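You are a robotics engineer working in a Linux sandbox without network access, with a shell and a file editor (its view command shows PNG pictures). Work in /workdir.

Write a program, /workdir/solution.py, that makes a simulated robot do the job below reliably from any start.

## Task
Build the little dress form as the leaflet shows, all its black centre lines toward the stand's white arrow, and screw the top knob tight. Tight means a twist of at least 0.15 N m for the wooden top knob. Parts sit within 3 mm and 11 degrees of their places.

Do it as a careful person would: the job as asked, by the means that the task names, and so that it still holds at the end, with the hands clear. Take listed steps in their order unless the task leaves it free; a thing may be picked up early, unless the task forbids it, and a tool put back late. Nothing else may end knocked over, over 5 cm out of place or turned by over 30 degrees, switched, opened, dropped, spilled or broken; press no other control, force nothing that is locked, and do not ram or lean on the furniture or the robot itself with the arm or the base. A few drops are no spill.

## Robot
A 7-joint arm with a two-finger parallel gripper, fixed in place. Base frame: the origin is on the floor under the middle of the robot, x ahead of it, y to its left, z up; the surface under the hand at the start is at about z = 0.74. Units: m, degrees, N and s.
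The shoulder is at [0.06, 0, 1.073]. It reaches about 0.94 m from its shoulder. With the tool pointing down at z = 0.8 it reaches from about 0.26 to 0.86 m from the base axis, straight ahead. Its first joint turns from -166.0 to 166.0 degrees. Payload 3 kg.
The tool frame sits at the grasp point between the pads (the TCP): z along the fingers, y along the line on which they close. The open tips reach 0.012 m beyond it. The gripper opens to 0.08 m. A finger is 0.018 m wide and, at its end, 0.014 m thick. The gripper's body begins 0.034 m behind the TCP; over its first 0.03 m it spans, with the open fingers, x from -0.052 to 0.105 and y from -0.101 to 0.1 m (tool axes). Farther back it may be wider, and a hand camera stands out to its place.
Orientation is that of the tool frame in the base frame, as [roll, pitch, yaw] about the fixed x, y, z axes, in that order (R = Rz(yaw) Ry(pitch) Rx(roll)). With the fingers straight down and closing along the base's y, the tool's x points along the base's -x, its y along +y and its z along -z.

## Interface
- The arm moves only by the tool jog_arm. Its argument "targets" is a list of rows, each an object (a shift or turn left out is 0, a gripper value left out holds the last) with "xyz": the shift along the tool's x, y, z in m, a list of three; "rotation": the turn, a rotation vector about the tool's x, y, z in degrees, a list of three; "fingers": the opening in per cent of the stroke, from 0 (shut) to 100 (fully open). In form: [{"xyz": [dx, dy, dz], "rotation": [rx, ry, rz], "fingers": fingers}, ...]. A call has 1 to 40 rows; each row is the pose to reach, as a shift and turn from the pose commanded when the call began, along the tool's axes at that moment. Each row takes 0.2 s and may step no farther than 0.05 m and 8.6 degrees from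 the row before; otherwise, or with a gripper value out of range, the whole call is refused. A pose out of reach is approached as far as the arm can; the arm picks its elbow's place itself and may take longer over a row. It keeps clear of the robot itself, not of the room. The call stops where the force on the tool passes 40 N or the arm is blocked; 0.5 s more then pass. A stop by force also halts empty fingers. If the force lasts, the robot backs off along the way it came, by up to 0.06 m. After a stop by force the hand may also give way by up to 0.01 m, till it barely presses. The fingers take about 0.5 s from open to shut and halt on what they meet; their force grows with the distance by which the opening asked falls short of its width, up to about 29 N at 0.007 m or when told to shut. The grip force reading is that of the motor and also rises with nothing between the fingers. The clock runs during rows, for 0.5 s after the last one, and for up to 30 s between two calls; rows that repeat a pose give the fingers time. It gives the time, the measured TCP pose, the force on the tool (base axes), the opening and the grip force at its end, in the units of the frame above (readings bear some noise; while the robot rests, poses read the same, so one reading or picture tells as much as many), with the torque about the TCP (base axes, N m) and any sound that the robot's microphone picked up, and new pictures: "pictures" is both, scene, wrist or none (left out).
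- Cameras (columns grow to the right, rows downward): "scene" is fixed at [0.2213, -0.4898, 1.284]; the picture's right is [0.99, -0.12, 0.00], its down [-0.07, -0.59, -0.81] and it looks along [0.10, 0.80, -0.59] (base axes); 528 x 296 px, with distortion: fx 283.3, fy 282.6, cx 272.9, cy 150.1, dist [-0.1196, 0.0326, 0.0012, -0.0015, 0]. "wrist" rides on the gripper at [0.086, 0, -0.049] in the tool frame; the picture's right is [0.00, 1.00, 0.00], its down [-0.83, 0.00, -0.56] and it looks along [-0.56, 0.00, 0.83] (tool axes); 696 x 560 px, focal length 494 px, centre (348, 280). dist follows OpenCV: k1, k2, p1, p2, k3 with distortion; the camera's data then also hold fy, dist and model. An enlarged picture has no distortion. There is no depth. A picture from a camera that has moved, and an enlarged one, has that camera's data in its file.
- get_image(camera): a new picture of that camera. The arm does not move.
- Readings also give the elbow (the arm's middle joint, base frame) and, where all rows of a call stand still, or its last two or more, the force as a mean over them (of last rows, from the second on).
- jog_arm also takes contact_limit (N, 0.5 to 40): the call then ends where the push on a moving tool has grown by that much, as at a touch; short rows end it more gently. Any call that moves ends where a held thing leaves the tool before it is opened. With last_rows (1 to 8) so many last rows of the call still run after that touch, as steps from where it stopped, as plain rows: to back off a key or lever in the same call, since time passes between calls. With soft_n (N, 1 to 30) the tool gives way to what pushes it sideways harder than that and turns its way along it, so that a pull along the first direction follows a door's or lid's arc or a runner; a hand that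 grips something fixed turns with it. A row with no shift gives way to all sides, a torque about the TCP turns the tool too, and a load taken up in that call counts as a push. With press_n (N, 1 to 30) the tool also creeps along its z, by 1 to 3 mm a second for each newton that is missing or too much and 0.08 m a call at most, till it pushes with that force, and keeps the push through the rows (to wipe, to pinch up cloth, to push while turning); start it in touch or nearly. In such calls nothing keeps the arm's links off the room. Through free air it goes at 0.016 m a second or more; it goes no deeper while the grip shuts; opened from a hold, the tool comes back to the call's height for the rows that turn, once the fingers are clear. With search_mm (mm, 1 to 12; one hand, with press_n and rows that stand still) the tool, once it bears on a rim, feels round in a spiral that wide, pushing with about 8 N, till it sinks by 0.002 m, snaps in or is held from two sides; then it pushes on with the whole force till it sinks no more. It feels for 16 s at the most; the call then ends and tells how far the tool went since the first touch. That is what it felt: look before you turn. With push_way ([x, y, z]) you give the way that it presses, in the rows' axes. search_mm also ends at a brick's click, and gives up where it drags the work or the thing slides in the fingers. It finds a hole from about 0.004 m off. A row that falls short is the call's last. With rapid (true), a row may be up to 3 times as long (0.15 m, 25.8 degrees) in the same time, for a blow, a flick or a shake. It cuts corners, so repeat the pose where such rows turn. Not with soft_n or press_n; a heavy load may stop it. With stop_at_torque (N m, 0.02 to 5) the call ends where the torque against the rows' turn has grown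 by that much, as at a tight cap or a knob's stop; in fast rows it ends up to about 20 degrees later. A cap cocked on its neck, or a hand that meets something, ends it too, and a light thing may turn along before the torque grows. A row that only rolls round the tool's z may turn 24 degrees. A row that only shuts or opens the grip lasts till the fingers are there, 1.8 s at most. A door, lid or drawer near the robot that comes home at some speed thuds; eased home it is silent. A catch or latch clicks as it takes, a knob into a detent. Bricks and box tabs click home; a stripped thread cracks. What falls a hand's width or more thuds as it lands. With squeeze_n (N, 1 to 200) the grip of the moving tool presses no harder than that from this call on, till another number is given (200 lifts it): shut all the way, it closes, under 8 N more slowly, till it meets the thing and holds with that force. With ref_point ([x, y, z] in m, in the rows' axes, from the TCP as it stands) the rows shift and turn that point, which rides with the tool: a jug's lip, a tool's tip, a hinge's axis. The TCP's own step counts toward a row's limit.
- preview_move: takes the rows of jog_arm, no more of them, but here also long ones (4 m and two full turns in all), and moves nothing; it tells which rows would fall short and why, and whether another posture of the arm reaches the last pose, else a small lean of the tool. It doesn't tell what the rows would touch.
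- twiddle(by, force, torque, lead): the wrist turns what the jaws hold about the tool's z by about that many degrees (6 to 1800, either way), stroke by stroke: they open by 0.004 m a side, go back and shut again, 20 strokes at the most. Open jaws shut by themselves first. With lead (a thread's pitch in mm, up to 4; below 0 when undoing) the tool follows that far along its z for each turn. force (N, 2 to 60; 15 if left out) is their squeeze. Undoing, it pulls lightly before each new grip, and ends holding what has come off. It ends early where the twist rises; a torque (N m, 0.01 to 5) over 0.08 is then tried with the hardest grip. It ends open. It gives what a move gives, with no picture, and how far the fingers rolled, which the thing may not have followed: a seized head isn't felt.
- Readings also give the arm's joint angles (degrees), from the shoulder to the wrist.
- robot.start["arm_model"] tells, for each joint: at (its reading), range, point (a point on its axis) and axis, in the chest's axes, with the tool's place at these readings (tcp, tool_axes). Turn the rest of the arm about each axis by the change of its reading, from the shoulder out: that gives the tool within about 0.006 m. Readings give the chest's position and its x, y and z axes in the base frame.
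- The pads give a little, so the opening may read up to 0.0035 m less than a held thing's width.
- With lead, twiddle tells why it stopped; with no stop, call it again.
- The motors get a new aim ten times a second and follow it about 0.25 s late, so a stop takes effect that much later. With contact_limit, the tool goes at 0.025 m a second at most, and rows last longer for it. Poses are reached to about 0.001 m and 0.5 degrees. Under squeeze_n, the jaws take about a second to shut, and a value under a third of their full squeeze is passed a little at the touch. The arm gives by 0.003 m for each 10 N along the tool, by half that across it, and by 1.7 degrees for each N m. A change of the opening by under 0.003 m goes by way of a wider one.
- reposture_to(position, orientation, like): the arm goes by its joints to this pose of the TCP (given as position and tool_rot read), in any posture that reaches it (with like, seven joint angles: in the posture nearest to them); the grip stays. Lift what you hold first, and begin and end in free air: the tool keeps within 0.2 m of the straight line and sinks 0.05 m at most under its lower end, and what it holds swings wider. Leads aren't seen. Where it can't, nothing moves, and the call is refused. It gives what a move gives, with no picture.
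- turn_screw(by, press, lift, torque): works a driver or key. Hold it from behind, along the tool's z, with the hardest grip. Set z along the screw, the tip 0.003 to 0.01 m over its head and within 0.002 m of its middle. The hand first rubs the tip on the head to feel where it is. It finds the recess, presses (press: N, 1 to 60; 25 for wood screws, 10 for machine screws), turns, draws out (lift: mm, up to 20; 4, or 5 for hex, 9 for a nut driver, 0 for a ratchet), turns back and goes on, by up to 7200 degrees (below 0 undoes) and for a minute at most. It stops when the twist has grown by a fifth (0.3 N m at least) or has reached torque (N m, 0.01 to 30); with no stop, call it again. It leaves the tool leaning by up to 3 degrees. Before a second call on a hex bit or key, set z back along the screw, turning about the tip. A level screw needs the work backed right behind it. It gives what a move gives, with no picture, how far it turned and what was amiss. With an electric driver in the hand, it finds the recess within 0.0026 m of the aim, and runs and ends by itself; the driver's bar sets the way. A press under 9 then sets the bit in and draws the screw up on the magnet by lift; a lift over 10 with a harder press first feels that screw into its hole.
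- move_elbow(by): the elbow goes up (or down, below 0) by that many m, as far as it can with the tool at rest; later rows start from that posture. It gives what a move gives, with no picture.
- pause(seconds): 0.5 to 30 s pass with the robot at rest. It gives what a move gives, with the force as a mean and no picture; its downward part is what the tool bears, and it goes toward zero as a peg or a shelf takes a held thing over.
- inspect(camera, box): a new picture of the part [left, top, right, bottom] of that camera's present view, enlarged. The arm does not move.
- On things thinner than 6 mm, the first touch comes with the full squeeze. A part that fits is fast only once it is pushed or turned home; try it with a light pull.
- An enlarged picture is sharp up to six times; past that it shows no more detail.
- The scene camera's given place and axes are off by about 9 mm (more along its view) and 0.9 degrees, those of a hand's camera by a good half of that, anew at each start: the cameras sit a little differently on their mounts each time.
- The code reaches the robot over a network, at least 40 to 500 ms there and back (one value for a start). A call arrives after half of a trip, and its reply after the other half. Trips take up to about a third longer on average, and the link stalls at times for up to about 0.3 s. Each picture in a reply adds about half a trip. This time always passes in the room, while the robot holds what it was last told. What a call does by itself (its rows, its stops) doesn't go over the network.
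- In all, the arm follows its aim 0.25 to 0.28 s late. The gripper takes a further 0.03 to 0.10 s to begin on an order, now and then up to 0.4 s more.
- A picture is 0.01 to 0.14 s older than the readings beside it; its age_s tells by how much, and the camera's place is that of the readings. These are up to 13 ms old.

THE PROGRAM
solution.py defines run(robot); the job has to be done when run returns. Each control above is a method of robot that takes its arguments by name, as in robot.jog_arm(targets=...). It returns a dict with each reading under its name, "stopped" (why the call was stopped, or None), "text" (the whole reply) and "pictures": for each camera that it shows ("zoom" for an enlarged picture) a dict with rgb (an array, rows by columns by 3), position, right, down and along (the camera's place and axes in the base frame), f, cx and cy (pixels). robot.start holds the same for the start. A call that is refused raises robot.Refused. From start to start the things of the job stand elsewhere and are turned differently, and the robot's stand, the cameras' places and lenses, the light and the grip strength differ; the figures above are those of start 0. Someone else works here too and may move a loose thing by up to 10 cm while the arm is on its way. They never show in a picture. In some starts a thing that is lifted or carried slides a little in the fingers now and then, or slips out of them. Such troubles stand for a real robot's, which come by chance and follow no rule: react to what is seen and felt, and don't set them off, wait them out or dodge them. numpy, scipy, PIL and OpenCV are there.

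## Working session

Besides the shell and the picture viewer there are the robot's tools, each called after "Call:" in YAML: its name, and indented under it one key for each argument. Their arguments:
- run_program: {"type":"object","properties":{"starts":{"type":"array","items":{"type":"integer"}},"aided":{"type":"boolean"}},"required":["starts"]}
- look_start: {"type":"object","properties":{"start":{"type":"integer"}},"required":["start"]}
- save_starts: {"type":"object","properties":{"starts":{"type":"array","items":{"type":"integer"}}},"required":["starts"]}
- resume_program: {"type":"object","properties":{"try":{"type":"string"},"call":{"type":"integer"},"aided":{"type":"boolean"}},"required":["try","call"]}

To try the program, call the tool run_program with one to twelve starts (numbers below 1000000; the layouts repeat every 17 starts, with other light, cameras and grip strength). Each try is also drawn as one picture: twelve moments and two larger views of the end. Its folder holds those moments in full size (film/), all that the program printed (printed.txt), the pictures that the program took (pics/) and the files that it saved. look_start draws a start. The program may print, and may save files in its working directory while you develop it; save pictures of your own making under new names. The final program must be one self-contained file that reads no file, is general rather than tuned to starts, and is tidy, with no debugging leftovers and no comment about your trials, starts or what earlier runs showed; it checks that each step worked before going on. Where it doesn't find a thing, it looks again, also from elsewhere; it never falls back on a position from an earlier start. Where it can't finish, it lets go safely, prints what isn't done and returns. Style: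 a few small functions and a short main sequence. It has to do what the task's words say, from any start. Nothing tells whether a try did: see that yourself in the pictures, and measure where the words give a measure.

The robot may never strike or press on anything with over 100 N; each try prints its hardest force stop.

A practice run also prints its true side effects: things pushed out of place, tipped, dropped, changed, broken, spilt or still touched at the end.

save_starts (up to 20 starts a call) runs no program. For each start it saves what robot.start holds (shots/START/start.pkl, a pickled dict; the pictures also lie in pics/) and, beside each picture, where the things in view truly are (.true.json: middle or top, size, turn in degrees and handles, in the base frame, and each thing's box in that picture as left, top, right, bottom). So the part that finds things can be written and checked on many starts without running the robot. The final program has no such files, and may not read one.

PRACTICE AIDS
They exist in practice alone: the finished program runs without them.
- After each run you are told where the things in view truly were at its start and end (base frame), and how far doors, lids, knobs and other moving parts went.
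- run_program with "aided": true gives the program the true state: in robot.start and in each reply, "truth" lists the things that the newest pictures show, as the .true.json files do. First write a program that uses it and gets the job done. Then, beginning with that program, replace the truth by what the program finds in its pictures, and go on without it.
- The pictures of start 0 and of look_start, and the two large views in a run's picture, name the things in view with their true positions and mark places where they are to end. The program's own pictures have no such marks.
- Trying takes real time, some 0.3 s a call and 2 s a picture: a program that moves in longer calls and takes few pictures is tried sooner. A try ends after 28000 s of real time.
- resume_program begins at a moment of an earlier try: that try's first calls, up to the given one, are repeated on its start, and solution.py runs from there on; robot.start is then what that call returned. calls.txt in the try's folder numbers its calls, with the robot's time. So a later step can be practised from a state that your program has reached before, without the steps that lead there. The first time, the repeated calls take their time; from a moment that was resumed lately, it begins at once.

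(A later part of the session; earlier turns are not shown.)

```bash
cd /workdir; cat src/e_reach.py src/f_hand.py src/g_bench.py
```

```text
# ---------------------------------------------------------------- where the arm can go

UPPER_ARM, FOREARM, LONGEST_SPAN = 0.3266, 0.3928, 0.712
TRAVEL_Z, ROOM = 1.075, 5 * MM
HAND_BOXES = MM * np.array([
    [[-22, -102, -100], [22, 102, -34]], [[-54, -33, -100], [0, 33, -44]], [[-38, -100, -115], [0, 40, -85]],
    [[70, -18, -90], [111, 18, -48]], [[0, -15, -110], [100, 15, -74]], [[0, -30, -160], [90, 30, -107]]])
HAND_CORNERS = np.array([corner for box in HAND_BOXES for corner in itertools.product(*box.T)])


def finger_boxes(gap):
    boxes = MM * np.array([[[-9, 0, -12], [9, 16, 12]], [[-11, 0, -34], [11, 27, -12]]]) + [0, gap / 2, 0]
    return np.vstack([boxes, np.sort(boxes * [1, -1, 1], axis=1)])


def hand_pose(position, heading, lean=0):
    """Fingers down and the camera looking along `heading`; a lean swings the fingertips that way too."""
    return frame(position, [0, 0, heading]) @ frame(turn=[0, 180 - lean, 0])


def heading_of(pose):
    return bearing(pose[:3, 1]) - 90


def polar(pose):
    """Distance and bearing from the arm's first joint."""
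    offset = pose[:2, 3] - ARM_ROOT[:2]
    return np.linalg.norm(offset), bearing(offset)


def around_robot(radius, angle, z):
    return np.array([*(ARM_ROOT + radius * toward(angle))[:2], z])


class Posture:
    """The arm, elbow up, with the tool at a pose."""

    def __init__(self, pose):
        along, outward = pose[:3, 2], toward(polar(pose)[1])
        knuckle, forearm = pose[:3, 3] - 0.207 * along, outward
        crossing = np.cross(np.eye(3), -along)
        for _ in range(3):
            side = unit(crossing @ (forearm + outward * forearm[2] ** 4))
            back = crossing @ side
            wrist = knuckle + 0.088 * back
            self.span = np.linalg.norm(wrist - ARM_ROOT)
            out = (wrist - ARM_ROOT) / self.span
            ahead = min((UPPER_ARM ** 2 - FOREARM ** 2 + self.span ** 2) / (2 * self.span), UPPER_ARM)
            elbow = ARM_ROOT + ahead * out + np.sqrt(max(0, UPPER_ARM ** 2 - ahead ** 2)) * unit(UP - out[2] * out)
            line = unit(wrist - elbow)
            forearm = unit(line - 0.215 * unit(UP - line[2] * line))
        self.last_joint = wrap(-bearing(back @ pose[:3, :3]), -225)
        self.possible = 0.25 < self.span < LONGEST_SPAN and forearm @ back < 0.4 and -200 < self.last_joint < 110
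        self.capsules = [(knuckle + 0.09 * along, knuckle - 0.04 * along, 0.047), (knuckle, wrist, 0.057), (wrist, elbow, 0.06),
                         (wrist + 0.075 * side, wrist + 0.07 * side - 0.18 * forearm, 0.056)]


def within_reach(pose):
    """The pose, drawn toward the robot as far as the arm's length calls for."""
    while Posture(pose).span > LONGEST_SPAN - 4 * MM and polar(pose)[0] > 0.4:
        pose = frame(-5 * MM * toward(polar(pose)[1])) @ pose
    return pose


def box_distances(boxes, points):
    outside = np.maximum(boxes[:, :1] - points, points - boxes[:, 1:]).clip(0)
    return np.sqrt(np.einsum('bpk,bpk->bp', outside, outside).min(initial=1))


def clearance(pose, gap, cloud):
    """How far hand and arm stay from the points and the table; the fingers may come nearer by ROOM."""
    posture = Posture(pose)
    if not posture.possible:
        return -1.0
    near = apply(inverse(pose), cloud[np.abs(cloud - pose[:3, 3]).max(1) < 0.19])
    room = [box_distances(HAND_BOXES, near), apply(pose, HAND_CORNERS)[:, 2].min() - TABLE_Z,
            (box_distances(finger_boxes(gap), near) or -ROOM) + ROOM]
    high = cloud[cloud[:, 2] > pose[2, 3]]
    for start, end, radius in posture.capsules:
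        share = ((high - start) @ (end - start) / np.sum((end - start) ** 2)).clip(0, 1)
        room.append(np.linalg.norm(high - start - share[:, None] * (end - start), axis=1).min(initial=1) - radius)
    return min(room)


def between(start, goal, spin=0.0):
    """Poses one row apart, in a straight line to the goal; `spin` is the turn about the vertical."""
    turn, shift = turn_of(inverse(start) @ frame(turn=[0, 0, -spin]) @ goal), goal[:3, 3] - start[:3, 3]
    count = int(max(np.linalg.norm(shift) / 0.033, (np.linalg.norm(turn) + abs(spin)) / 7.5)) + 1
    return [frame(start[:3, 3] + share * shift, [0, 0, share * spin]) @ frame(turn=turn_of(start)) @ frame(turn=share * turn)
            for share in np.arange(1, count + 1) / count]


def through(waypoints):
    return [pose for start, goal in zip(waypoints, waypoints[1:]) for pose in between(start, goal)]


def swing(start, goal, last_joint):
    """Poses in an arc around the robot, turning the way that the last joint allows."""
    (near, first), (far, last) = polar(start), polar(goal)
    rough = wrap(last - first) + last_joint - Posture(goal).last_joint
    poses = between(start, goal, rough + wrap(heading_of(goal) - heading_of(start) - rough))
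    for share, pose in zip(np.arange(1, len(poses)) / len(poses), poses):
        pose[:2, 3] = around_robot(near + share * (far - near), first + share * wrap(last - first), 0)[:2]
    return [*map(within_reach, poses[:-1]), goal]


def at_height(pose, z):
    return raised(pose, z - pose[2, 3])


def way_up(pose, height=TRAVEL_Z):
    """Poses from this one to the travel height: straight up as far as the arm reaches, then inward too."""
    height = max(height, pose[2, 3])
    straight = [p for z in np.linspace(pose[2, 3], height, 12) if Posture(p := at_height(pose, z)).span < LONGEST_SPAN - 2 * MM]
    return [*straight[-1:], within_reach(at_height(pose, height))]


# ---------------------------------------------------------------- moving the hand and taking pictures

def camera_pose(picture):
    axes = np.column_stack([picture['right'], picture['down'], picture['along']])
    return frame(picture['position'], Rotation.from_matrix(axes).as_rotvec(degrees=True))


class Hand:
    """The robot's tool, and its camera at the pose `mount` on it."""

    def __init__(self, robot):
        self.robot, self.reading = robot, robot.start
        self.mount, self.calibrated, self.holding, self.walls = None, False, False, np.zeros((0, 3))

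    @property
    def pose(self):
        turn = Rotation.from_euler('xyz', self.reading['tool_rot'], degrees=True)
        return frame(self.reading['position'], turn.as_rotvec(degrees=True))

    @property
    def gap(self):
        return self.reading['finger_gap']

    @property
    def down(self):
        """Straight down, in the tool's axes."""
        return (-self.pose[2, :3]).tolist()

    def note(self, reading):
        self.reading = reading
        if self.holding and self.gap < 4 * MM:
            self.holding = False
            raise Setback('it slipped out of the fingers')
        return reading['stopped']

    def call(self, control, **arguments):
        try:
            return self.note(getattr(self.robot, control)(**arguments))
        except self.robot.Refused as refusal:
            raise Setback(f'a move was refused: {refusal}') from None

    def follow(self, poses, **options):
        """Goes through the poses; tells why it stopped, if it did."""
        for first in range(0, len(poses), 20):
            steps = [inverse(self.pose) @ pose for pose in poses[first:first + 20]]
            rows = [{'xyz': step[:3, 3].tolist(), 'rotation': turn_of(step).tolist()} for step in steps]
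            if stopped := self.call('jog_arm', targets=rows, **options):
                return stopped
        return None

    def glide(self, poses):
        """Goes through poses in free air."""
        stopped = self.follow(poses)
        if np.linalg.norm(self.pose[:3, 3] - poses[-1][:3, 3]) > 8 * MM:
            raise Setback(f'the hand did not get through: {stopped}')

    def move(self, *waypoints):
        self.glide(through([self.pose, *waypoints]))

    def settle(self, goal):
        """Moves, and corrects what the move left over sideways."""
        self.move(goal)
        for _ in range(5):
            if distance(self.pose, goal) > 0.5 * MM:
                self.move(frame(goal[:3, 3] - self.pose[:3, 3]) @ self.pose)

    def lower(self, z, force=3):
        """Goes straight down to that height or till it feels that force; returns how much of the way is left."""
        self.follow(between(self.pose, at_height(self.pose, z)), contact_limit=force)
        return self.pose[2, 3] - z

    def rise(self, height=TRAVEL_Z):
        if self.pose[2, 3] < height - 5 * MM:
            self.move(*way_up(self.pose, height))

    def travel(self, goal):
        """Goes over everything to a pose; near a wall it does its turning over the middle of the table."""
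        self.rise()
        joint = self.reading['joint angles'][6]
        poses = swing(self.pose, goal, joint)
        if min(clearance(pose, self.gap, self.walls) for pose in poses) < min(0.02, clearance(goal, self.gap, self.walls)):
            middle = around_robot(0.45, 50, max(self.pose[2, 3], goal[2, 3]))
            before, after = (hand_pose(middle, 50 - np.clip(angle, -190, 100)) for angle in (joint, Posture(goal).last_joint))
            poses = swing(self.pose, before, joint) + swing(before, after, joint) + swing(after, goal, Posture(after).last_joint)
        for stretch in np.array_split(poses, len(poses) // 16 + 1):
            self.glide(stretch)
            self.straighten()

    def straighten(self):
        """Brings the elbow back over the line from shoulder to hand, if it has wandered aside."""
        _, shoulder, twist, elbow, _, wrist, _ = self.reading['joint angles']
        if abs(twist) > 18:
            like = [float(polar(self.pose)[1]), shoulder, 0, elbow, 0, wrist, float(Posture(self.pose).last_joint)]
            with suppress(self.robot.Refused):
                self.note(self.robot.reposture_to(position=self.reading['position'], orientation=self.reading['tool_rot'], like=like))

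    def open(self, gap=0.08):
        self.holding = False
        self.call('jog_arm', targets=[{'fingers': float(min(100, gap / 0.0008))}] * 2)

    def grip(self, width):
        self.call('jog_arm', targets=[{'fingers': 0}])
        if not width - 5 * MM < self.gap < width + 3 * MM:
            found = self.gap
            self.open(max(width, found) + 0.016)
            raise Setback(f'the fingers closed to {found / MM:.0f} mm, not {width / MM:.0f}')
        self.holding = True

    def look(self):
        """A view from the hand camera, once the arm has come to rest."""
        self.call('jog_arm', targets=[{}] * 3, pictures='wrist')
        picture = self.reading['pictures']['wrist']
        if self.mount is None:
            self.mount = inverse(self.pose) @ camera_pose(picture)
        view = View(tones(picture['rgb']), np.ones(picture['rgb'].shape[:2], np.uint8), self.pose @ self.mount,
                    picture['f'], np.array([picture['cx'], picture['cy']]) - 0.5)
        slack = np.array([[-1], [1]]) * (1.5 * MM if self.calibrated else 6 * MM)
        for box in finger_boxes(self.gap) + slack:
            corners = apply(self.pose, list(itertools.product(*box.T)))
            cv2.fillConvexPoly(view.seen, cv2.convexHull(view.pixels(corners).astype(np.int32)), 0)
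        return view


# ---------------------------------------------------------------- the parts, and what is known of the bench

@dataclass
class Part:
    """The height of a part's seat on the stand, and how it is held (mm and degrees, in its own axes)."""
    seat: float
    width: float
    fingertips: float
    headings: tuple
    middle: float = 0.0


ANY, SQUARE, ACROSS = tuple(range(0, 360, 15)), (0, 90, 180, 270), (90, 270)
ALONG_HOOK = (0, 180, 15, -15, 165, 195, 28, -28, 152, 208)
PARTS = {
    'brass ring': Part(50, 45, -3, ANY), 'hip': Part(56, 56, 18, ACROSS), 'waist': Part(92, 50, 14, ACROSS),
    'rib': Part(124, 55, 10, ACROSS), 'chest': Part(152, 58, 14, ACROSS), 'shoulder': Part(184, 53, 4, ACROSS),
    'neck': Part(214, 31, 5, SQUARE), 'steel ring': Part(234, 30, -3, SQUARE), 'knob': Part(240, 27, 9, ANY),
    **dict.fromkeys(ARMS, Part(209, 24, -15, ALONG_HOOK, middle=28))}
STEPS = tuple(PARTS)
PARTS.update({'stand': Part(0, 10, 208, SQUARE), 'arm rest': Part(0, 24, 142, (0, 180)), 'ring rest': Part(0, 0, 0, ANY, 6)})
RINGS = ('brass ring', 'steel ring')
ROUND = (*RINGS, 'knob')
HANGING = frame(turn=[0, 3, 0])
AS_DELIVERED = {
    'brass ring': ('ring rest', frame([-32 * MM, 0, 8 * MM])),
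    'steel ring': ('ring rest', frame([37.5 * MM, 0, 8 * MM])),
    'first arm': ('arm rest', frame([16.5 * MM, 0, 160 * MM]) @ HANGING),
    'second arm': ('arm rest', frame([-16.5 * MM, 0, 160 * MM], [0, 0, 180]) @ HANGING)}
FACINGS = {'neck': SQUARE, 'stand': range(0, 360, 20), 'arm rest': (0, 90), **dict.fromkeys(ROUND, (0,))}
SURE, LIKELY = 0.5, 0.36


def play_of(name, sideways=20, upward=0):
    """How a thing may differ from where it is expected: mm along, and degrees about, its own axes."""
    return (sideways, sideways, upward, *[5 * (name in ARMS)] * 2, 20 * (name not in ROUND))


def overviews(angles):
    """Hand poses that look out over the table from near the robot."""
    return [hand_pose(around_robot(0.45, angle, 1.2), angle, -15) for angle in angles]


def back_views(angles):
    """Hand poses that look down on the far side of the table."""
    return [hand_pose(around_robot(0.66, angle, 1.2), angle + 180, -22) for angle in angles]


def close_views(stand, headings=None):
    """Hand poses that look down on the stand, from three sides unless headings are given."""
    headings = headings or polar(stand.pose)[1] + np.array([-95, 20, 140])
    return [within_reach(hand_pose(stand.place + 0.34 * UP + 0.025 * toward(heading), heading, -5)) for heading in headings]


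class Bench:
    """Where the things are, which of them carries which, and what else is in the way."""

    def __init__(self, hand):
        self.hand, self.table, self.fixtures = hand, None, None
        self.things = {name: Thing(shape, np.eye(4)) for name, shape in SHAPES.items()}
        self.carriers, self.found, self.homes = {}, set(), {}
        for name, (carrier, pose) in AS_DELIVERED.items():
            self.carriers[name], self.things[name].pose = carrier, pose

    def group(self, name):
        """The names of a thing and of what it carries."""
        return [name] + [rider for rider, carrier in self.carriers.items() if carrier == name]

    def whole(self, name):
        """A thing and what it carries, as one."""
        base, *riders = (self.things[member] for member in self.group(name))
        loads = [(rider.shape, inverse(base.pose) @ rider.pose) for rider in riders]
        return Thing(base.shape.carrying(loads) if loads else base.shape, base.pose)

    def put(self, name, pose):
        step = pose @ inverse(self.things[name].pose)
        for member in self.group(name):
            self.things[member].pose = step @ self.things[member].pose

    def loosen(self, name):
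        """Notes that a thing has left its place."""
        self.carriers.pop(name, None)
        self.found.discard(name)

    def is_found(self, name):
        return self.carriers.get(name, name) in self.found

    def is_fitted(self, name):
        return self.carriers.get(name) == 'stand'

    def others(self, *names):
        """The things that have been found, but for these."""
        return [thing for name, thing in self.things.items() if name not in names and self.is_found(name)]

    def standing(self):
        return [name for name in self.things if name not in self.carriers]

    def seats(self, name):
        """The poses in which a part may sit on the form."""
        if name not in ARMS:
            seat = raised(self.things['stand'].pose, PARTS[name].seat * MM)
            return [seat @ frame(turn=[0, 0, turn]) for turn in (range(0, 360, 30) if name in ROUND else [0])]
        sockets = [self.things['shoulder'].pose @ frame([0, side * 43 * MM, 25 * MM], [0, 0, side * 90]) for side in (1, -1)]
        return [socket for socket in sockets if all(distance(socket, self.things[arm].pose) > 0.01 for arm in ARMS if self.is_fitted(arm))]

    def look_from(self, poses):
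        views = []
        for pose in poses:
            if clearance(pose, self.hand.gap, self.hand.walls) > 0.02:
                self.hand.travel(pose)
                views.append(self.hand.look())
        return views

    def confirm(self, name, views, play=None, pivot=None, enough=LIKELY):
        """Whether the views show the thing about where it was; if so, its pose is corrected."""
        thing = self.whole(name)
        adjust([thing], views, FINE, play or play_of(name), self.others(*self.group(name)), pivot)
        if thing.agreement > enough:
            self.put(name, thing.pose)
        return thing.agreement > enough

    def confirm_on(self, name, carrier, place, views):
        """Whether the views show the part at that place on a carrier; if so, it is noted as carried."""
        part = self.things[name]
        part.pose, self.carriers[name] = place, carrier
        if self.confirm(carrier, views):
            place = part.pose
            if self.confirm(name, views, play_of(name, 0.15, 5) if carrier == 'stand' else None, enough=SURE):
                miss = inverse(place) @ part.pose
                if abs(miss[2, 3]) < 4 * MM and np.linalg.norm(turn_of(miss)) < 11:
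                    part.pose = at_height(part.pose, place[2, 3])
                    self.found.add(carrier)
                    return True
        self.loosen(name)
        return False

    def calibrate(self, things, views, stages):
        """Finds how the camera sits on its mount, from things that the views show from several sides."""
        shift, _ = adjust(things, views, stages, camera_play=CAMERA_PLAY)
        self.hand.mount = self.hand.mount @ shift
        for view in views:
            view.camera = view.camera @ shift

    def seek_on_table(self, names, views):
        """Seeks things among whatever covers the cloth."""
        table = Table(views, self.others())
        blobs = table.blobs()
        options = [(name, best_facing(thing, FACINGS.get(name, (0, 180)), views, play_of(name))) for name in names
                   for thing in candidates(self.whole(name).shape, name in ROUND, blobs, views, table.cloth)]
        for name, thing in sorted(options, key=lambda option: -option[1].agreement):
            taken = any(distance(thing.pose, other.pose) < 0.02 for other in self.others())
            if name not in self.found and thing.agreement > SURE and not taken:
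                self.put(name, thing.pose)
                self.found.add(name)

    def recognise(self, views):
        """Seeks what is missing, on the table, on the rests and on the form; tells whether all is found."""
        self.seek_on_table([name for name in self.standing() if name not in self.found], views)
        for name in STEPS:
            rest, place = AS_DELIVERED.get(name, (None, None))
            if name in RINGS and self.carriers.get(name) == rest and rest in self.found and not self.confirm(name, views):
                del self.carriers[name]
                self.seek_on_table([name], views)
            places = [(rest, self.things[rest].pose @ place)] if rest in self.found else []
            if 'stand' in self.homes and all(map(self.is_fitted, STEPS[:STEPS.index(name)])):
                places += [('stand', seat) for seat in self.seats(name)[:2]]
            for carrier, place in places:
                if name not in self.carriers and name not in self.found:
                    self.confirm_on(name, carrier, place, views)
        return all(map(self.is_found, self.things))

    def first_calibration(self, views):
        """Adds close views of the stand, and calibrates the camera on it."""
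        table = Table(views)
        stands = list(candidates(SHAPES['stand'], False, table.blobs(), views, table.cloth))
        if not stands:
            raise Setback('the stand is not to be seen')
        stand = max(stands, key=lambda thing: thing.agreement)
        views += self.look_from(close_views(stand))
        self.calibrate([stand], views, WIDE + FINE)
        self.hand.calibrated = True

    def survey(self):
        """Looks over the whole table, and from further places while something is missing."""
        views = self.look_from(overviews((10, 50, 90)))
        if not self.hand.calibrated:
            self.hand.walls = Table(views).walls()
        views += self.look_from(back_views((85, 50, 15)))
        if not self.hand.calibrated:
            self.first_calibration(views)
        elif 'stand' in self.homes:
            views += self.look_from(close_views(self.things['stand']))
        self.found -= {name for name in self.found if not self.confirm(name, views, enough=SURE)}
        further = [overviews((108, 70, 30, -15)), back_views((0, 32, 68, 105))]
        while not self.recognise(views) and further:
            views += self.look_from(further.pop(0))
        wholes = {name: self.whole(name) for name in self.found}
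        self.calibrate(list(wholes.values()), views, FINE)
        for name, whole in wholes.items():
            self.put(name, whole.pose)
            self.homes.setdefault(name, whole.pose)
        self.table = Table(views, self.others())
        self.hand.walls = self.table.walls()
        self.fixtures = np.vstack([self.hand.walls, self.table.clutter()])
```

```bash
cd /workdir; cat src/h_plan.py src/i_job.py src/z_run.py; cat dev/build.sh dev/trace.py dev/show.sh
```

```text
# ---------------------------------------------------------------- choosing grips and ways

LEANS = (0, -8, 8, -15, 15, -22, 22, -28, 28)
COMPROMISES = ((12 * MM, LEANS[:3]), (8 * MM, LEANS[:7]), (ROOM, LEANS))
SIDESTEPS = ((12, 0), (2, 0), (2, 55), (2, -55))
LIFT, HIGH_TRAVEL_Z = 0.045, 1.19
STUD_Z, LOWEST_OVER_POST = TABLE_Z + 249 * MM, TABLE_Z + 222 * MM
FARTHEST_STAND, FARTHEST_FROM_HOME = 0.765, 0.041
LIFTED = ('stand', 'arm rest', 'knob')


def opening(name):
    return (PARTS[name].width + 16) * MM


def holds(name, leans, fingertips, headings):
    return [hand_pose(MM * np.array([PARTS[name].middle, 0, fingertips + toward(abs(lean)) @ [12, 9, 0]]), heading, lean)
            for lean in leans for heading in headings]


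def grips(name, leans=LEANS):
    """Poses of the tool in a thing's axes, the most upright first."""
    return holds(name, leans, PARTS[name].fingertips, PARTS[name].headings)


def presses(name):
    """Poses of the tool with its closed fingers on top of a thing."""
    return holds(name, LEANS[:5], 2 if name == 'ring rest' else SHAPES[name].high[2] / MM, ANY)


class Space:
    """The free space for the hand with a thing, among all other things but those named."""

    def __init__(self, bench, name, ignored=(), gap=None):
        self.name, self.load, self.gap = name, bench.whole(name).shape.cloud[::5], opening(name) if gap is None else gap
        self.cloud = np.vstack([bench.fixtures] + [thing.cloud for thing in bench.others(*bench.group(name), *ignored)])
        self.tree = cKDTree(self.cloud)

    def room_around(self, points):
        return self.tree.query(points, distance_upper_bound=0.2)[0].min()

    def is_clear(self, poses, need, grip=None):
        """Whether the hand has that much room at these poses; with a grip, the thing too."""
        if not Posture(poses[0]).possible:
            return False
        near = self.cloud[np.abs(self.cloud[:, :2] - poses[len(poses) // 2][:2, 3]).max(1) < 0.33]
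        return all(clearance(pose, self.gap, near) >= need
                   and (grip is None or self.room_around(apply(pose @ inverse(grip), self.load)) >= need - 2 * MM)
                   for pose in poses)

    def way(self, pose, grip, need):
        """Waypoints from the hold on the thing at that pose up to the travel height; None if there is no room."""
        at, lifted = pose @ grip, raised(pose @ grip, LIFT)
        if self.is_clear([at, lifted], need):
            for step in SIDESTEPS if self.name in ARMS else [(0, 0)]:
                beside = frame(MM * pose[:3, :2] @ step) @ lifted
                onward = [beside, *way_up(beside, HIGH_TRAVEL_Z if self.name in ARMS else TRAVEL_Z)]
                if self.is_clear([beside, *through(onward)], need, grip if self.name in STEPS else None):
                    return [at, lifted, *onward]
        return None


@dataclass
class Fitting:
    """A grip, the way on which it takes the part out, the number of its seat, and the way from there."""
    grip: np.ndarray
    way_out: list
    seat: int
    way_in: list


def fittings(bench, name, compromises=COMPROMISES):
    """The grips with which a part can be both picked up and fitted, best first."""
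    pick = Space(bench, name, ['ring rest'] if name in RINGS else [])
    fit = Space(bench, name, [] if name in ARMS else bench.group('stand'))
    for need, leans in compromises:
        for grip in grips(name, [0] if name == 'knob' else leans):
            way_out = pick.way(bench.things[name].pose, grip, need)
            for number, seat in sorted(enumerate(bench.seats(name) if way_out else []),
                                       key=lambda option: abs(Posture(option[1] @ grip).last_joint + 120)):
                short = 0 if name in ARMS else max(0, LOWEST_OVER_POST - (seat @ grip)[2, 3])
                if way_in := fit.way(raised(seat, short), grip, need):
                    yield Fitting(grip, way_out, number, way_in)
                    break


def other_places(bench, name):
    """Places on the table for a thing, the nearest first; a rest stays near its home."""
    pose, home, space = bench.things[name].pose, bench.homes.get(name), Space(bench, name)
    for radius, angle, turn in itertools.product(np.arange(0.02, 0.3, 0.02), ANY, (0, 20, -20) if name == 'arm rest' else [0]):
        place = frame(radius * toward(polar(pose)[1] + 180 + angle)) @ pose @ frame(turn=[0, 0, turn])
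        if name.endswith('rest') and (distance(place, home) > FARTHEST_FROM_HOME or abs(turn_of(inverse(home) @ place)[2]) > 22):
            continue
        points = apply(place, space.load)
        if bench.table.holds(points) and space.room_around(points) > (0.03 if name == 'stand' else 0.012):
            yield place


def plan_shift(bench, name, suits):
    """How to shift a thing to the nearest place that suits: the hold, its way, the lift and the place."""
    start, space = bench.things[name].pose, Space(bench, name, gap=None if name in LIFTED else 0)
    options = ((hold, space.way(start, hold, need)) for need in (0.012, ROOM)
               for hold in (grips(name) if name in LIFTED else presses(name)))
    options = list(itertools.islice(((hold, way) for hold, way in options if way), 8))
    for place in other_places(bench, name) if options else []:
        bench.put(name, place)
        suitable = suits()
        bench.put(name, start)
        for (hold, way), lift in itertools.product(options if suitable else [], (0.012, 0.028, 0.055) if name in LIFTED else [0]):
            path = through([raised(start @ hold, lift), raised(place @ hold, lift)])
            if space.is_clear(path, ROOM, hold) and space.way(place, hold, ROOM):
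                return hold, way, lift, place
    raise Setback(f'there is no room to take hold of the {name} and move it')


# ---------------------------------------------------------------- handling the things

PEG_LENGTH = 0.02
PEG_TRIES = [np.zeros(3)] + [radius * MM * toward(angle + 30 * radius) for radius, step in ((1.2, 60), (2.3, 30))
                             for angle in range(0, 360, step)]


def come_down(hand, way):
    hand.travel(way[-1])
    hand.move(*way[-2:0:-1])


def reach_for(bench, name, hold, way, gap):
    """Brings the fingers onto or around a thing, looking twice on the way whether it is still there."""
    hand = bench.hand
    hand.open(max(gap, 0.06))
    for stop in (lambda: hand.travel(way[-1]), lambda: hand.move(*way[-2:0:-1])):
        stop()
        if not bench.confirm(name, [hand.look()]):
            raise Setback(f'the {name} is no longer where it was')
    goal = bench.things[name].pose @ hold
    goal = raised(goal, max(0, TABLE_Z + 14 * MM - goal[2, 3]))
    hand.open(gap)
    hand.settle(raised(goal, LIFT))
    if hand.lower(goal[2, 3] + 2 * MM, 4) > 3 * MM:
        raise Setback(f'the fingers met something on their way to the {name}')
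    hand.move(goal)


def pick(bench, name, grip, way):
    """Takes hold of a thing, which the fingers centre; gives its pose in the tool's axes."""
    reach_for(bench, name, grip, way, opening(name))
    bench.hand.grip(PARTS[name].width * MM)
    bench.loosen(name)
    held = inverse(bench.hand.pose) @ bench.things[name].pose
    return frame([0, -apply(held, grip[:3, 3])[1], 0]) @ held


def let_go(hand, name):
    """Opens the fingers and lifts them clear."""
    hand.open(opening(name))
    hand.move(raised(hand.pose, LIFT))


def drag(bench, name, press, way, place):
    """Draws a thing over the cloth under the closed fingers."""
    hand = bench.hand
    reach_for(bench, name, press, way, 0)
    path = np.linspace(hand.pose, at_height(place @ press, hand.pose[2, 3]), int(distance(hand.pose, place @ press) / 0.008) + 2)
    hand.follow([hand.pose] * 4 + [frame(pose[:3, 3] - hand.pose[:3, 3]) @ hand.pose for pose in path], press_n=5, push_way=hand.down)
    hand.move(raised(hand.pose, LIFT))


def lift_over(bench, name, grip, way, lift, place):
    """Lifts a thing a little and sets it down at another place."""
    hand = bench.hand
    pick(bench, name, grip, way)
    start = hand.pose
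    hand.move(raised(start, lift), raised(place @ grip, lift))
    hand.lower(start[2, 3] - 2 * MM, 4)
    let_go(hand, name)


def shift(bench, name, suits):
    """Moves a thing to the nearest place that suits."""
    hold, way, lift, place = plan_shift(bench, name, suits)
    if lift:
        lift_over(bench, name, hold, way, lift, place)
    else:
        drag(bench, name, hold, way, place)
    bench.put(name, place)
    bench.found.add(name)
    bench.survey()


def make_room(bench, name):
    """Brings the stand, and then the part or its rest, to where the hand can work."""
    if polar(bench.things['stand'].pose)[0] > FARTHEST_STAND:
        shift(bench, 'stand', lambda: polar(bench.things['stand'].pose)[0] < FARTHEST_STAND - 0.025)
    if not any(fittings(bench, name)):
        for compromises in (COMPROMISES[:1], COMPROMISES[1:2], COMPROMISES[2:]):
            try:
                return shift(bench, bench.carriers.get(name, name), lambda: any(fittings(bench, name, compromises)))
            except Setback:
                if compromises == COMPROMISES[2:]:
                    raise


def aim(bench, name, held, seat):
    """Sees whether the part has slid in the fingers and where the form stands; gives the tool's pose for the seat."""
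    hand, part, stand = bench.hand, bench.things[name], bench.things['stand'].pose
    view = hand.look()
    part.pose = hand.pose @ held
    bench.confirm(name, [view], (0, 0, 10, 0, 5 * (name in ARMS), 0), hand_pose(hand.pose[:3, 3], heading_of(hand.pose)))
    bench.found.add(name)
    stand_is_there = bench.confirm('stand', [view])
    bench.loosen(name)
    if not stand_is_there:
        raise Setback('the stand is no longer where it was')
    if distance(stand, bench.things['stand'].pose) < 1.5 * MM:
        bench.put('stand', stand)
    return bench.seats(name)[seat] @ inverse(part.pose) @ hand.pose


def thread(bench, name, fitting, held):
    """Lowers a part over the stud, by feel, as far as the hand can follow it."""
    hand = bench.hand
    hand.travel(fitting.way_in[-1])
    hand.move(at_height(fitting.way_in[0], STUD_Z + 0.018 + fitting.grip[2, 3]))
    goal = aim(bench, name, held, fitting.seat)
    hand.settle(raised(goal, STUD_Z + 5 * MM - TABLE_Z - PARTS[name].seat * MM))
    lowest = max(LOWEST_OVER_POST, goal[2, 3] + 3.5 * MM * (name in RINGS))
    if hand.lower(lowest) > 2 * MM:
        hand.follow([hand.pose] * 3, press_n=4, search_mm=4, push_way=hand.down)
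    if hand.pose[2, 3] > lowest + (8 if name == 'knob' else 4) * MM:
        raise Setback('it does not go onto the post')


def screw_tight(hand):
    hand.holding = False
    for _ in range(6):
        stopped = hand.call('twiddle', by=1800, lead=1.0, torque=0.25)
        if stopped and 'torque asked for' in stopped:
            return
        if hand.gap < 4 * MM:
            break
    raise Setback('it does not come tight')


def peg_in(hand, goal):
    """Lowers a peg gently into its hole, trying close by where it meets the rim."""
    for offset in PEG_TRIES:
        hand.settle(raised(frame(offset) @ goal, PEG_LENGTH + 4 * MM))
        if hand.lower(goal[2, 3] + MM) < PEG_LENGTH / 3:
            return
        hand.move(at_height(hand.pose, goal[2, 3] + PEG_LENGTH + 4 * MM))
    raise Setback('its peg does not find the hole')


def hang(bench, name, fitting, held):
    come_down(bench.hand, fitting.way_in)
    peg_in(bench.hand, aim(bench, name, held, fitting.seat))


def check_seat(bench, name, seat):
    """Looks whether the part sits in its place, from another side too if it does not seem to."""
    stand, views = bench.things['stand'], []
    for headings in ([heading_of(bench.hand.pose)], None):
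        views += bench.look_from(close_views(stand, headings))
        if bench.confirm_on(name, 'stand', bench.seats(name)[seat] @ sag(name), views):
            return
    raise Setback('it does not sit in its place')


def sag(name):
    return HANGING if name in ARMS else np.eye(4)


def put_back(bench, name, way):
    """Returns the part in the fingers to where it was taken from."""
    hand = bench.hand
    hand.move(raised(hand.pose, LIFT))
    hand.rise(way[-1][2, 3])
    come_down(hand, way)
    if name in ARMS:
        peg_in(hand, way[0])
    else:
        hand.lower(way[0][2, 3])
    let_go(hand, name)


def install(bench, name, attempt):
    """Takes a part to its place on the form; each further attempt uses another grip, if there is one."""
    make_room(bench, name)
    options = list(itertools.islice(fittings(bench, name), attempt + 1))
    if not options:
        raise Setback('there is no room to take hold of it')
    fitting = options[-1]
    held = pick(bench, name, fitting.grip, fitting.way_out)
    fitting.way_out[0] = bench.hand.pose
    try:
        bench.hand.move(raised(bench.hand.pose, LIFT), *fitting.way_out[2:])
        (hang if name in ARMS else thread)(bench, name, fitting, held)
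    except Setback:
        if bench.hand.holding:
            put_back(bench, name, fitting.way_out)
        raise
    if name == 'knob':
        screw_tight(bench.hand)
    let_go(bench.hand, name)
    check_seat(bench, name, fitting.seat)


def withdraw(hand):
    """Lets go and lifts the hand clear of everything."""
    try:
        if hand.holding:
            hand.open(min(0.08, hand.gap + 0.016))
        hand.rise()
    except Setback as setback:
        print(f'The hand could not be lifted: {setback}')


def complete(bench, name):
    """Fits a part, looking over the table anew after each setback; tells whether it is done."""
    for attempt in range(4):
        try:
            if attempt or bench.table is None:
                bench.survey()
            if not (bench.is_found(name) and bench.is_found('stand')):
                raise Setback('it, or the stand, is not to be seen')
            if not bench.is_fitted(name):
                install(bench, name, attempt)
            return True
        except Setback as setback:
            print(f'{name}: {setback}')
            withdraw(bench.hand)
    return False


def run(robot):
    bench = Bench(Hand(robot))
    done = list(itertools.takewhile(lambda name: complete(bench, name), STEPS))
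    withdraw(bench.hand)
    print('The dress form is built.' if len(done) == len(STEPS) else f'Not done: {", ".join(STEPS[len(done):])}.')
#!/bin/bash
cd /workdir; cat src/*.py > solution.py; [ "$1" = dev ] && cat dev/trace.py >> solution.py; python3 -m py_compile solution.py && wc -l solution.py; rm -rf __pycache__


# ================= dev tracing (not part of the final program)
import pickle as _pickle, time as _time, traceback as _traceback
_LOG = {'views': [], 'events': [], 'calls': []}
_NAMES = {'hip section': 'hip', 'waist section': 'waist', 'rib section': 'rib', 'chest section': 'chest', 'shoulder section': 'shoulder', 'neck section': 'neck', 'wooden top knob': 'knob', 'form stand': 'stand', 'brass seat ring': 'brass ring', 'steel neck ring': 'steel ring', 'ring rest': 'ring rest', 'arm rest': 'arm rest', 'padded arm': 'arm'}
_TRUTH = []
def _p(pose): return f"({pose[0,3]*1e3:.1f},{pose[1,3]*1e3:.1f},{pose[2,3]*1e3:.1f}) yaw {bearing(pose[:,0]):.1f} tilt {tilt(pose):.1f}"
def _err(name, pose):
    c = [t for t in _TRUTH if _NAMES.get(t['name']) == ('arm' if name in ARMS else name)]
    if not c: return ''
    mid = apply(pose, [15 * MM if name in ARMS else 0, 0, -.065 if name in ARMS else 0])
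    t = min(c, key=lambda t: np.hypot(*(mid[:2] - t['centre'][:2])))
    z = t['foot_top_z'][1] - .007 if name in ARMS else t['foot_top_z'][0]
    return f" | err {np.round((mid[:2] - t['centre'][:2]) * 1e3, 1)} dz {(pose[2,3]-z)*1e3:.1f} dyaw {wrap(bearing(pose[:,0]) - t['yaw'] + (0 if 'rest' in name or name in ARMS else 90)):.1f} ttilt {t['tilt']}"
_call0, _look0, _confirm0, _survey0, _run0, _cal0, _rec0 = Hand.call, Hand.look, Bench.confirm, Bench.survey, run, Bench.calibrate, Bench.recognise
_N, _M0 = [0], []
def _call(self, control, **a):
    _N[0] += 1
    try: return _call0(self, control, **a)
    finally:
        r = self.reading; _LOG['calls'].append((control, a, {k: v for k, v in r.items() if k not in ('pictures', 'truth')}))
        if 'pictures' in a or (control == 'jog_arm' and len(a) == 1 and not r['stopped'] and a['targets'][0].get('fingers') != 0): pass
        else: print(f"    #{_N[0]} t={r['t']:.0f} {control} { {k: v for k, v in a.items() if k not in ('targets', 'push_way')} } p={np.round(np.array(r['position'])*1e3,1).tolist()} F={r['contact_force']} M={r['moment']} gap={r['finger_gap']} j7={r['joint angles'][6]} stop={(r['stopped'] or '').split('; the commanded')[0].replace('the force on the tool changed by as much as was asked', 'contact')}")
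def _look(self):
    v = _look0(self); pic = self.reading['pictures']['wrist']; v.number = len(_LOG['views']); _M0.append(self.mount)
    if self.reading.get('truth') is not None: _TRUTH[:] = self.reading['truth']
    _LOG['views'].append(dict(pic={**pic, 'rgb': cv2.imencode('.jpg', pic['rgb'], [cv2.IMWRITE_JPEG_QUALITY, 97, cv2.IMWRITE_JPEG_SAMPLING_FACTOR, cv2.IMWRITE_JPEG_SAMPLING_FACTOR_444])[1]}, pose=self.pose, gap=self.gap, mount=self.mount, call=_N[0], truth=self.reading.get('truth'), seen=np.packbits(v.seen)))
    _LOG['views'][-1]['tooled'] = True
    return v
def _state(self): return dict(poses={n: t.pose for n, t in self.things.items()}, carriers=dict(self.carriers), found=set(self.found), mount=self.hand.mount)
_adjust0, _LAST = adjust, [None]
def adjust(things, *a, **k):
    _LAST[0] = things; return _adjust0(things, *a, **k)
def _confirm(self, name, views, *a, **k):
    before = _state(self); ok = _confirm0(self, name, views, *a, **k); t = _LAST[0][0]
    d = inverse(before['poses'][name]) @ t.pose
    _LOG['events'].append(dict(kind='confirm', name=name, views=[v.number for v in views], args=(a, k), before=before, pose=t.pose, ok=ok))
    print(f"  e{len(_LOG['events'])-1} #{_N[0]} confirm {name} v{[v.number for v in views][-3:]} {'ok' if ok else 'NO'} {t.agreement:.2f} {_p(t.pose)} step {np.round(d[:3,3]*1e3,1)} {np.round(turn_of(d),1)}{_err(name, t.pose)}")
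    return ok
def _cal(self, things, views, stages):
    _cal0(self, things, views, stages); m = inverse(_M0[0]) @ self.hand.mount
    print('  mount', np.round(m[:3, 3] * 1e3, 2), np.round(turn_of(m), 2), len(views), 'views', [round(float(t.agreement), 2) for t in things])
def _rec(self, views):
    m = _rec0(self, views); print('  missing', m); return m
def _survey(self):
    n = len(_LOG['views']); t0 = _time.process_time()
    try: _survey0(self)
    finally: _LOG['events'].append(dict(kind='survey', views=list(range(n, len(_LOG['views']))), before=_state(self)))
    print(f'  e{len(_LOG["events"])-1} survey {_time.process_time()-t0:.0f}s table', _p(self.table.pose), self.table.size.round(3))
_str0 = Hand.straighten
def _str(self):
    r = self.reading
    try: _str0(self)
    finally:
        if self.reading is not r: _N[0] += 1; _LOG['calls'].append(('reposture_to', {}, {k: v for k, v in self.reading.items() if k not in ('pictures', 'truth')}))
        elif abs(r['joint angles'][2]) > 18: _N[0] += 1; _LOG['calls'].append(('refused', {}, _LOG['calls'][-1][2])); print('    reposture refused', r['joint angles'])
Hand.straighten = _str
Hand.call, Hand.look, Bench.confirm, Bench.survey, Bench.calibrate, Bench.recognise = _call, _look, _confirm, _survey, _cal, _rec
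def run(robot):
    _LOG['start'] = {k: v for k, v in robot.start.items() if k != 'pictures'}
    try: _run0(robot)
    except Exception: _traceback.print_exc(); print('CRASH', _traceback.format_exc()[-600:])
    print(' ' * 2500)
    _pickle.dump(_LOG, open('log.pkl', 'wb'))
#!/bin/bash
# show.sh run pattern : compact log
grep -v "^  e.*v\[[0-9]*, .* ok \|^ *$\|missing True" /workdir/runs/$1/printed.txt | sed -e 's/ confirm//; s/ tilt 0.0//; s/ ttilt 0$//; s/jog_arm //; s/ M=\[[^]]*\]//; s/ stop=$//; s/stopped in row//; s/  */ /g' | cut -c1-${W:-190}
```

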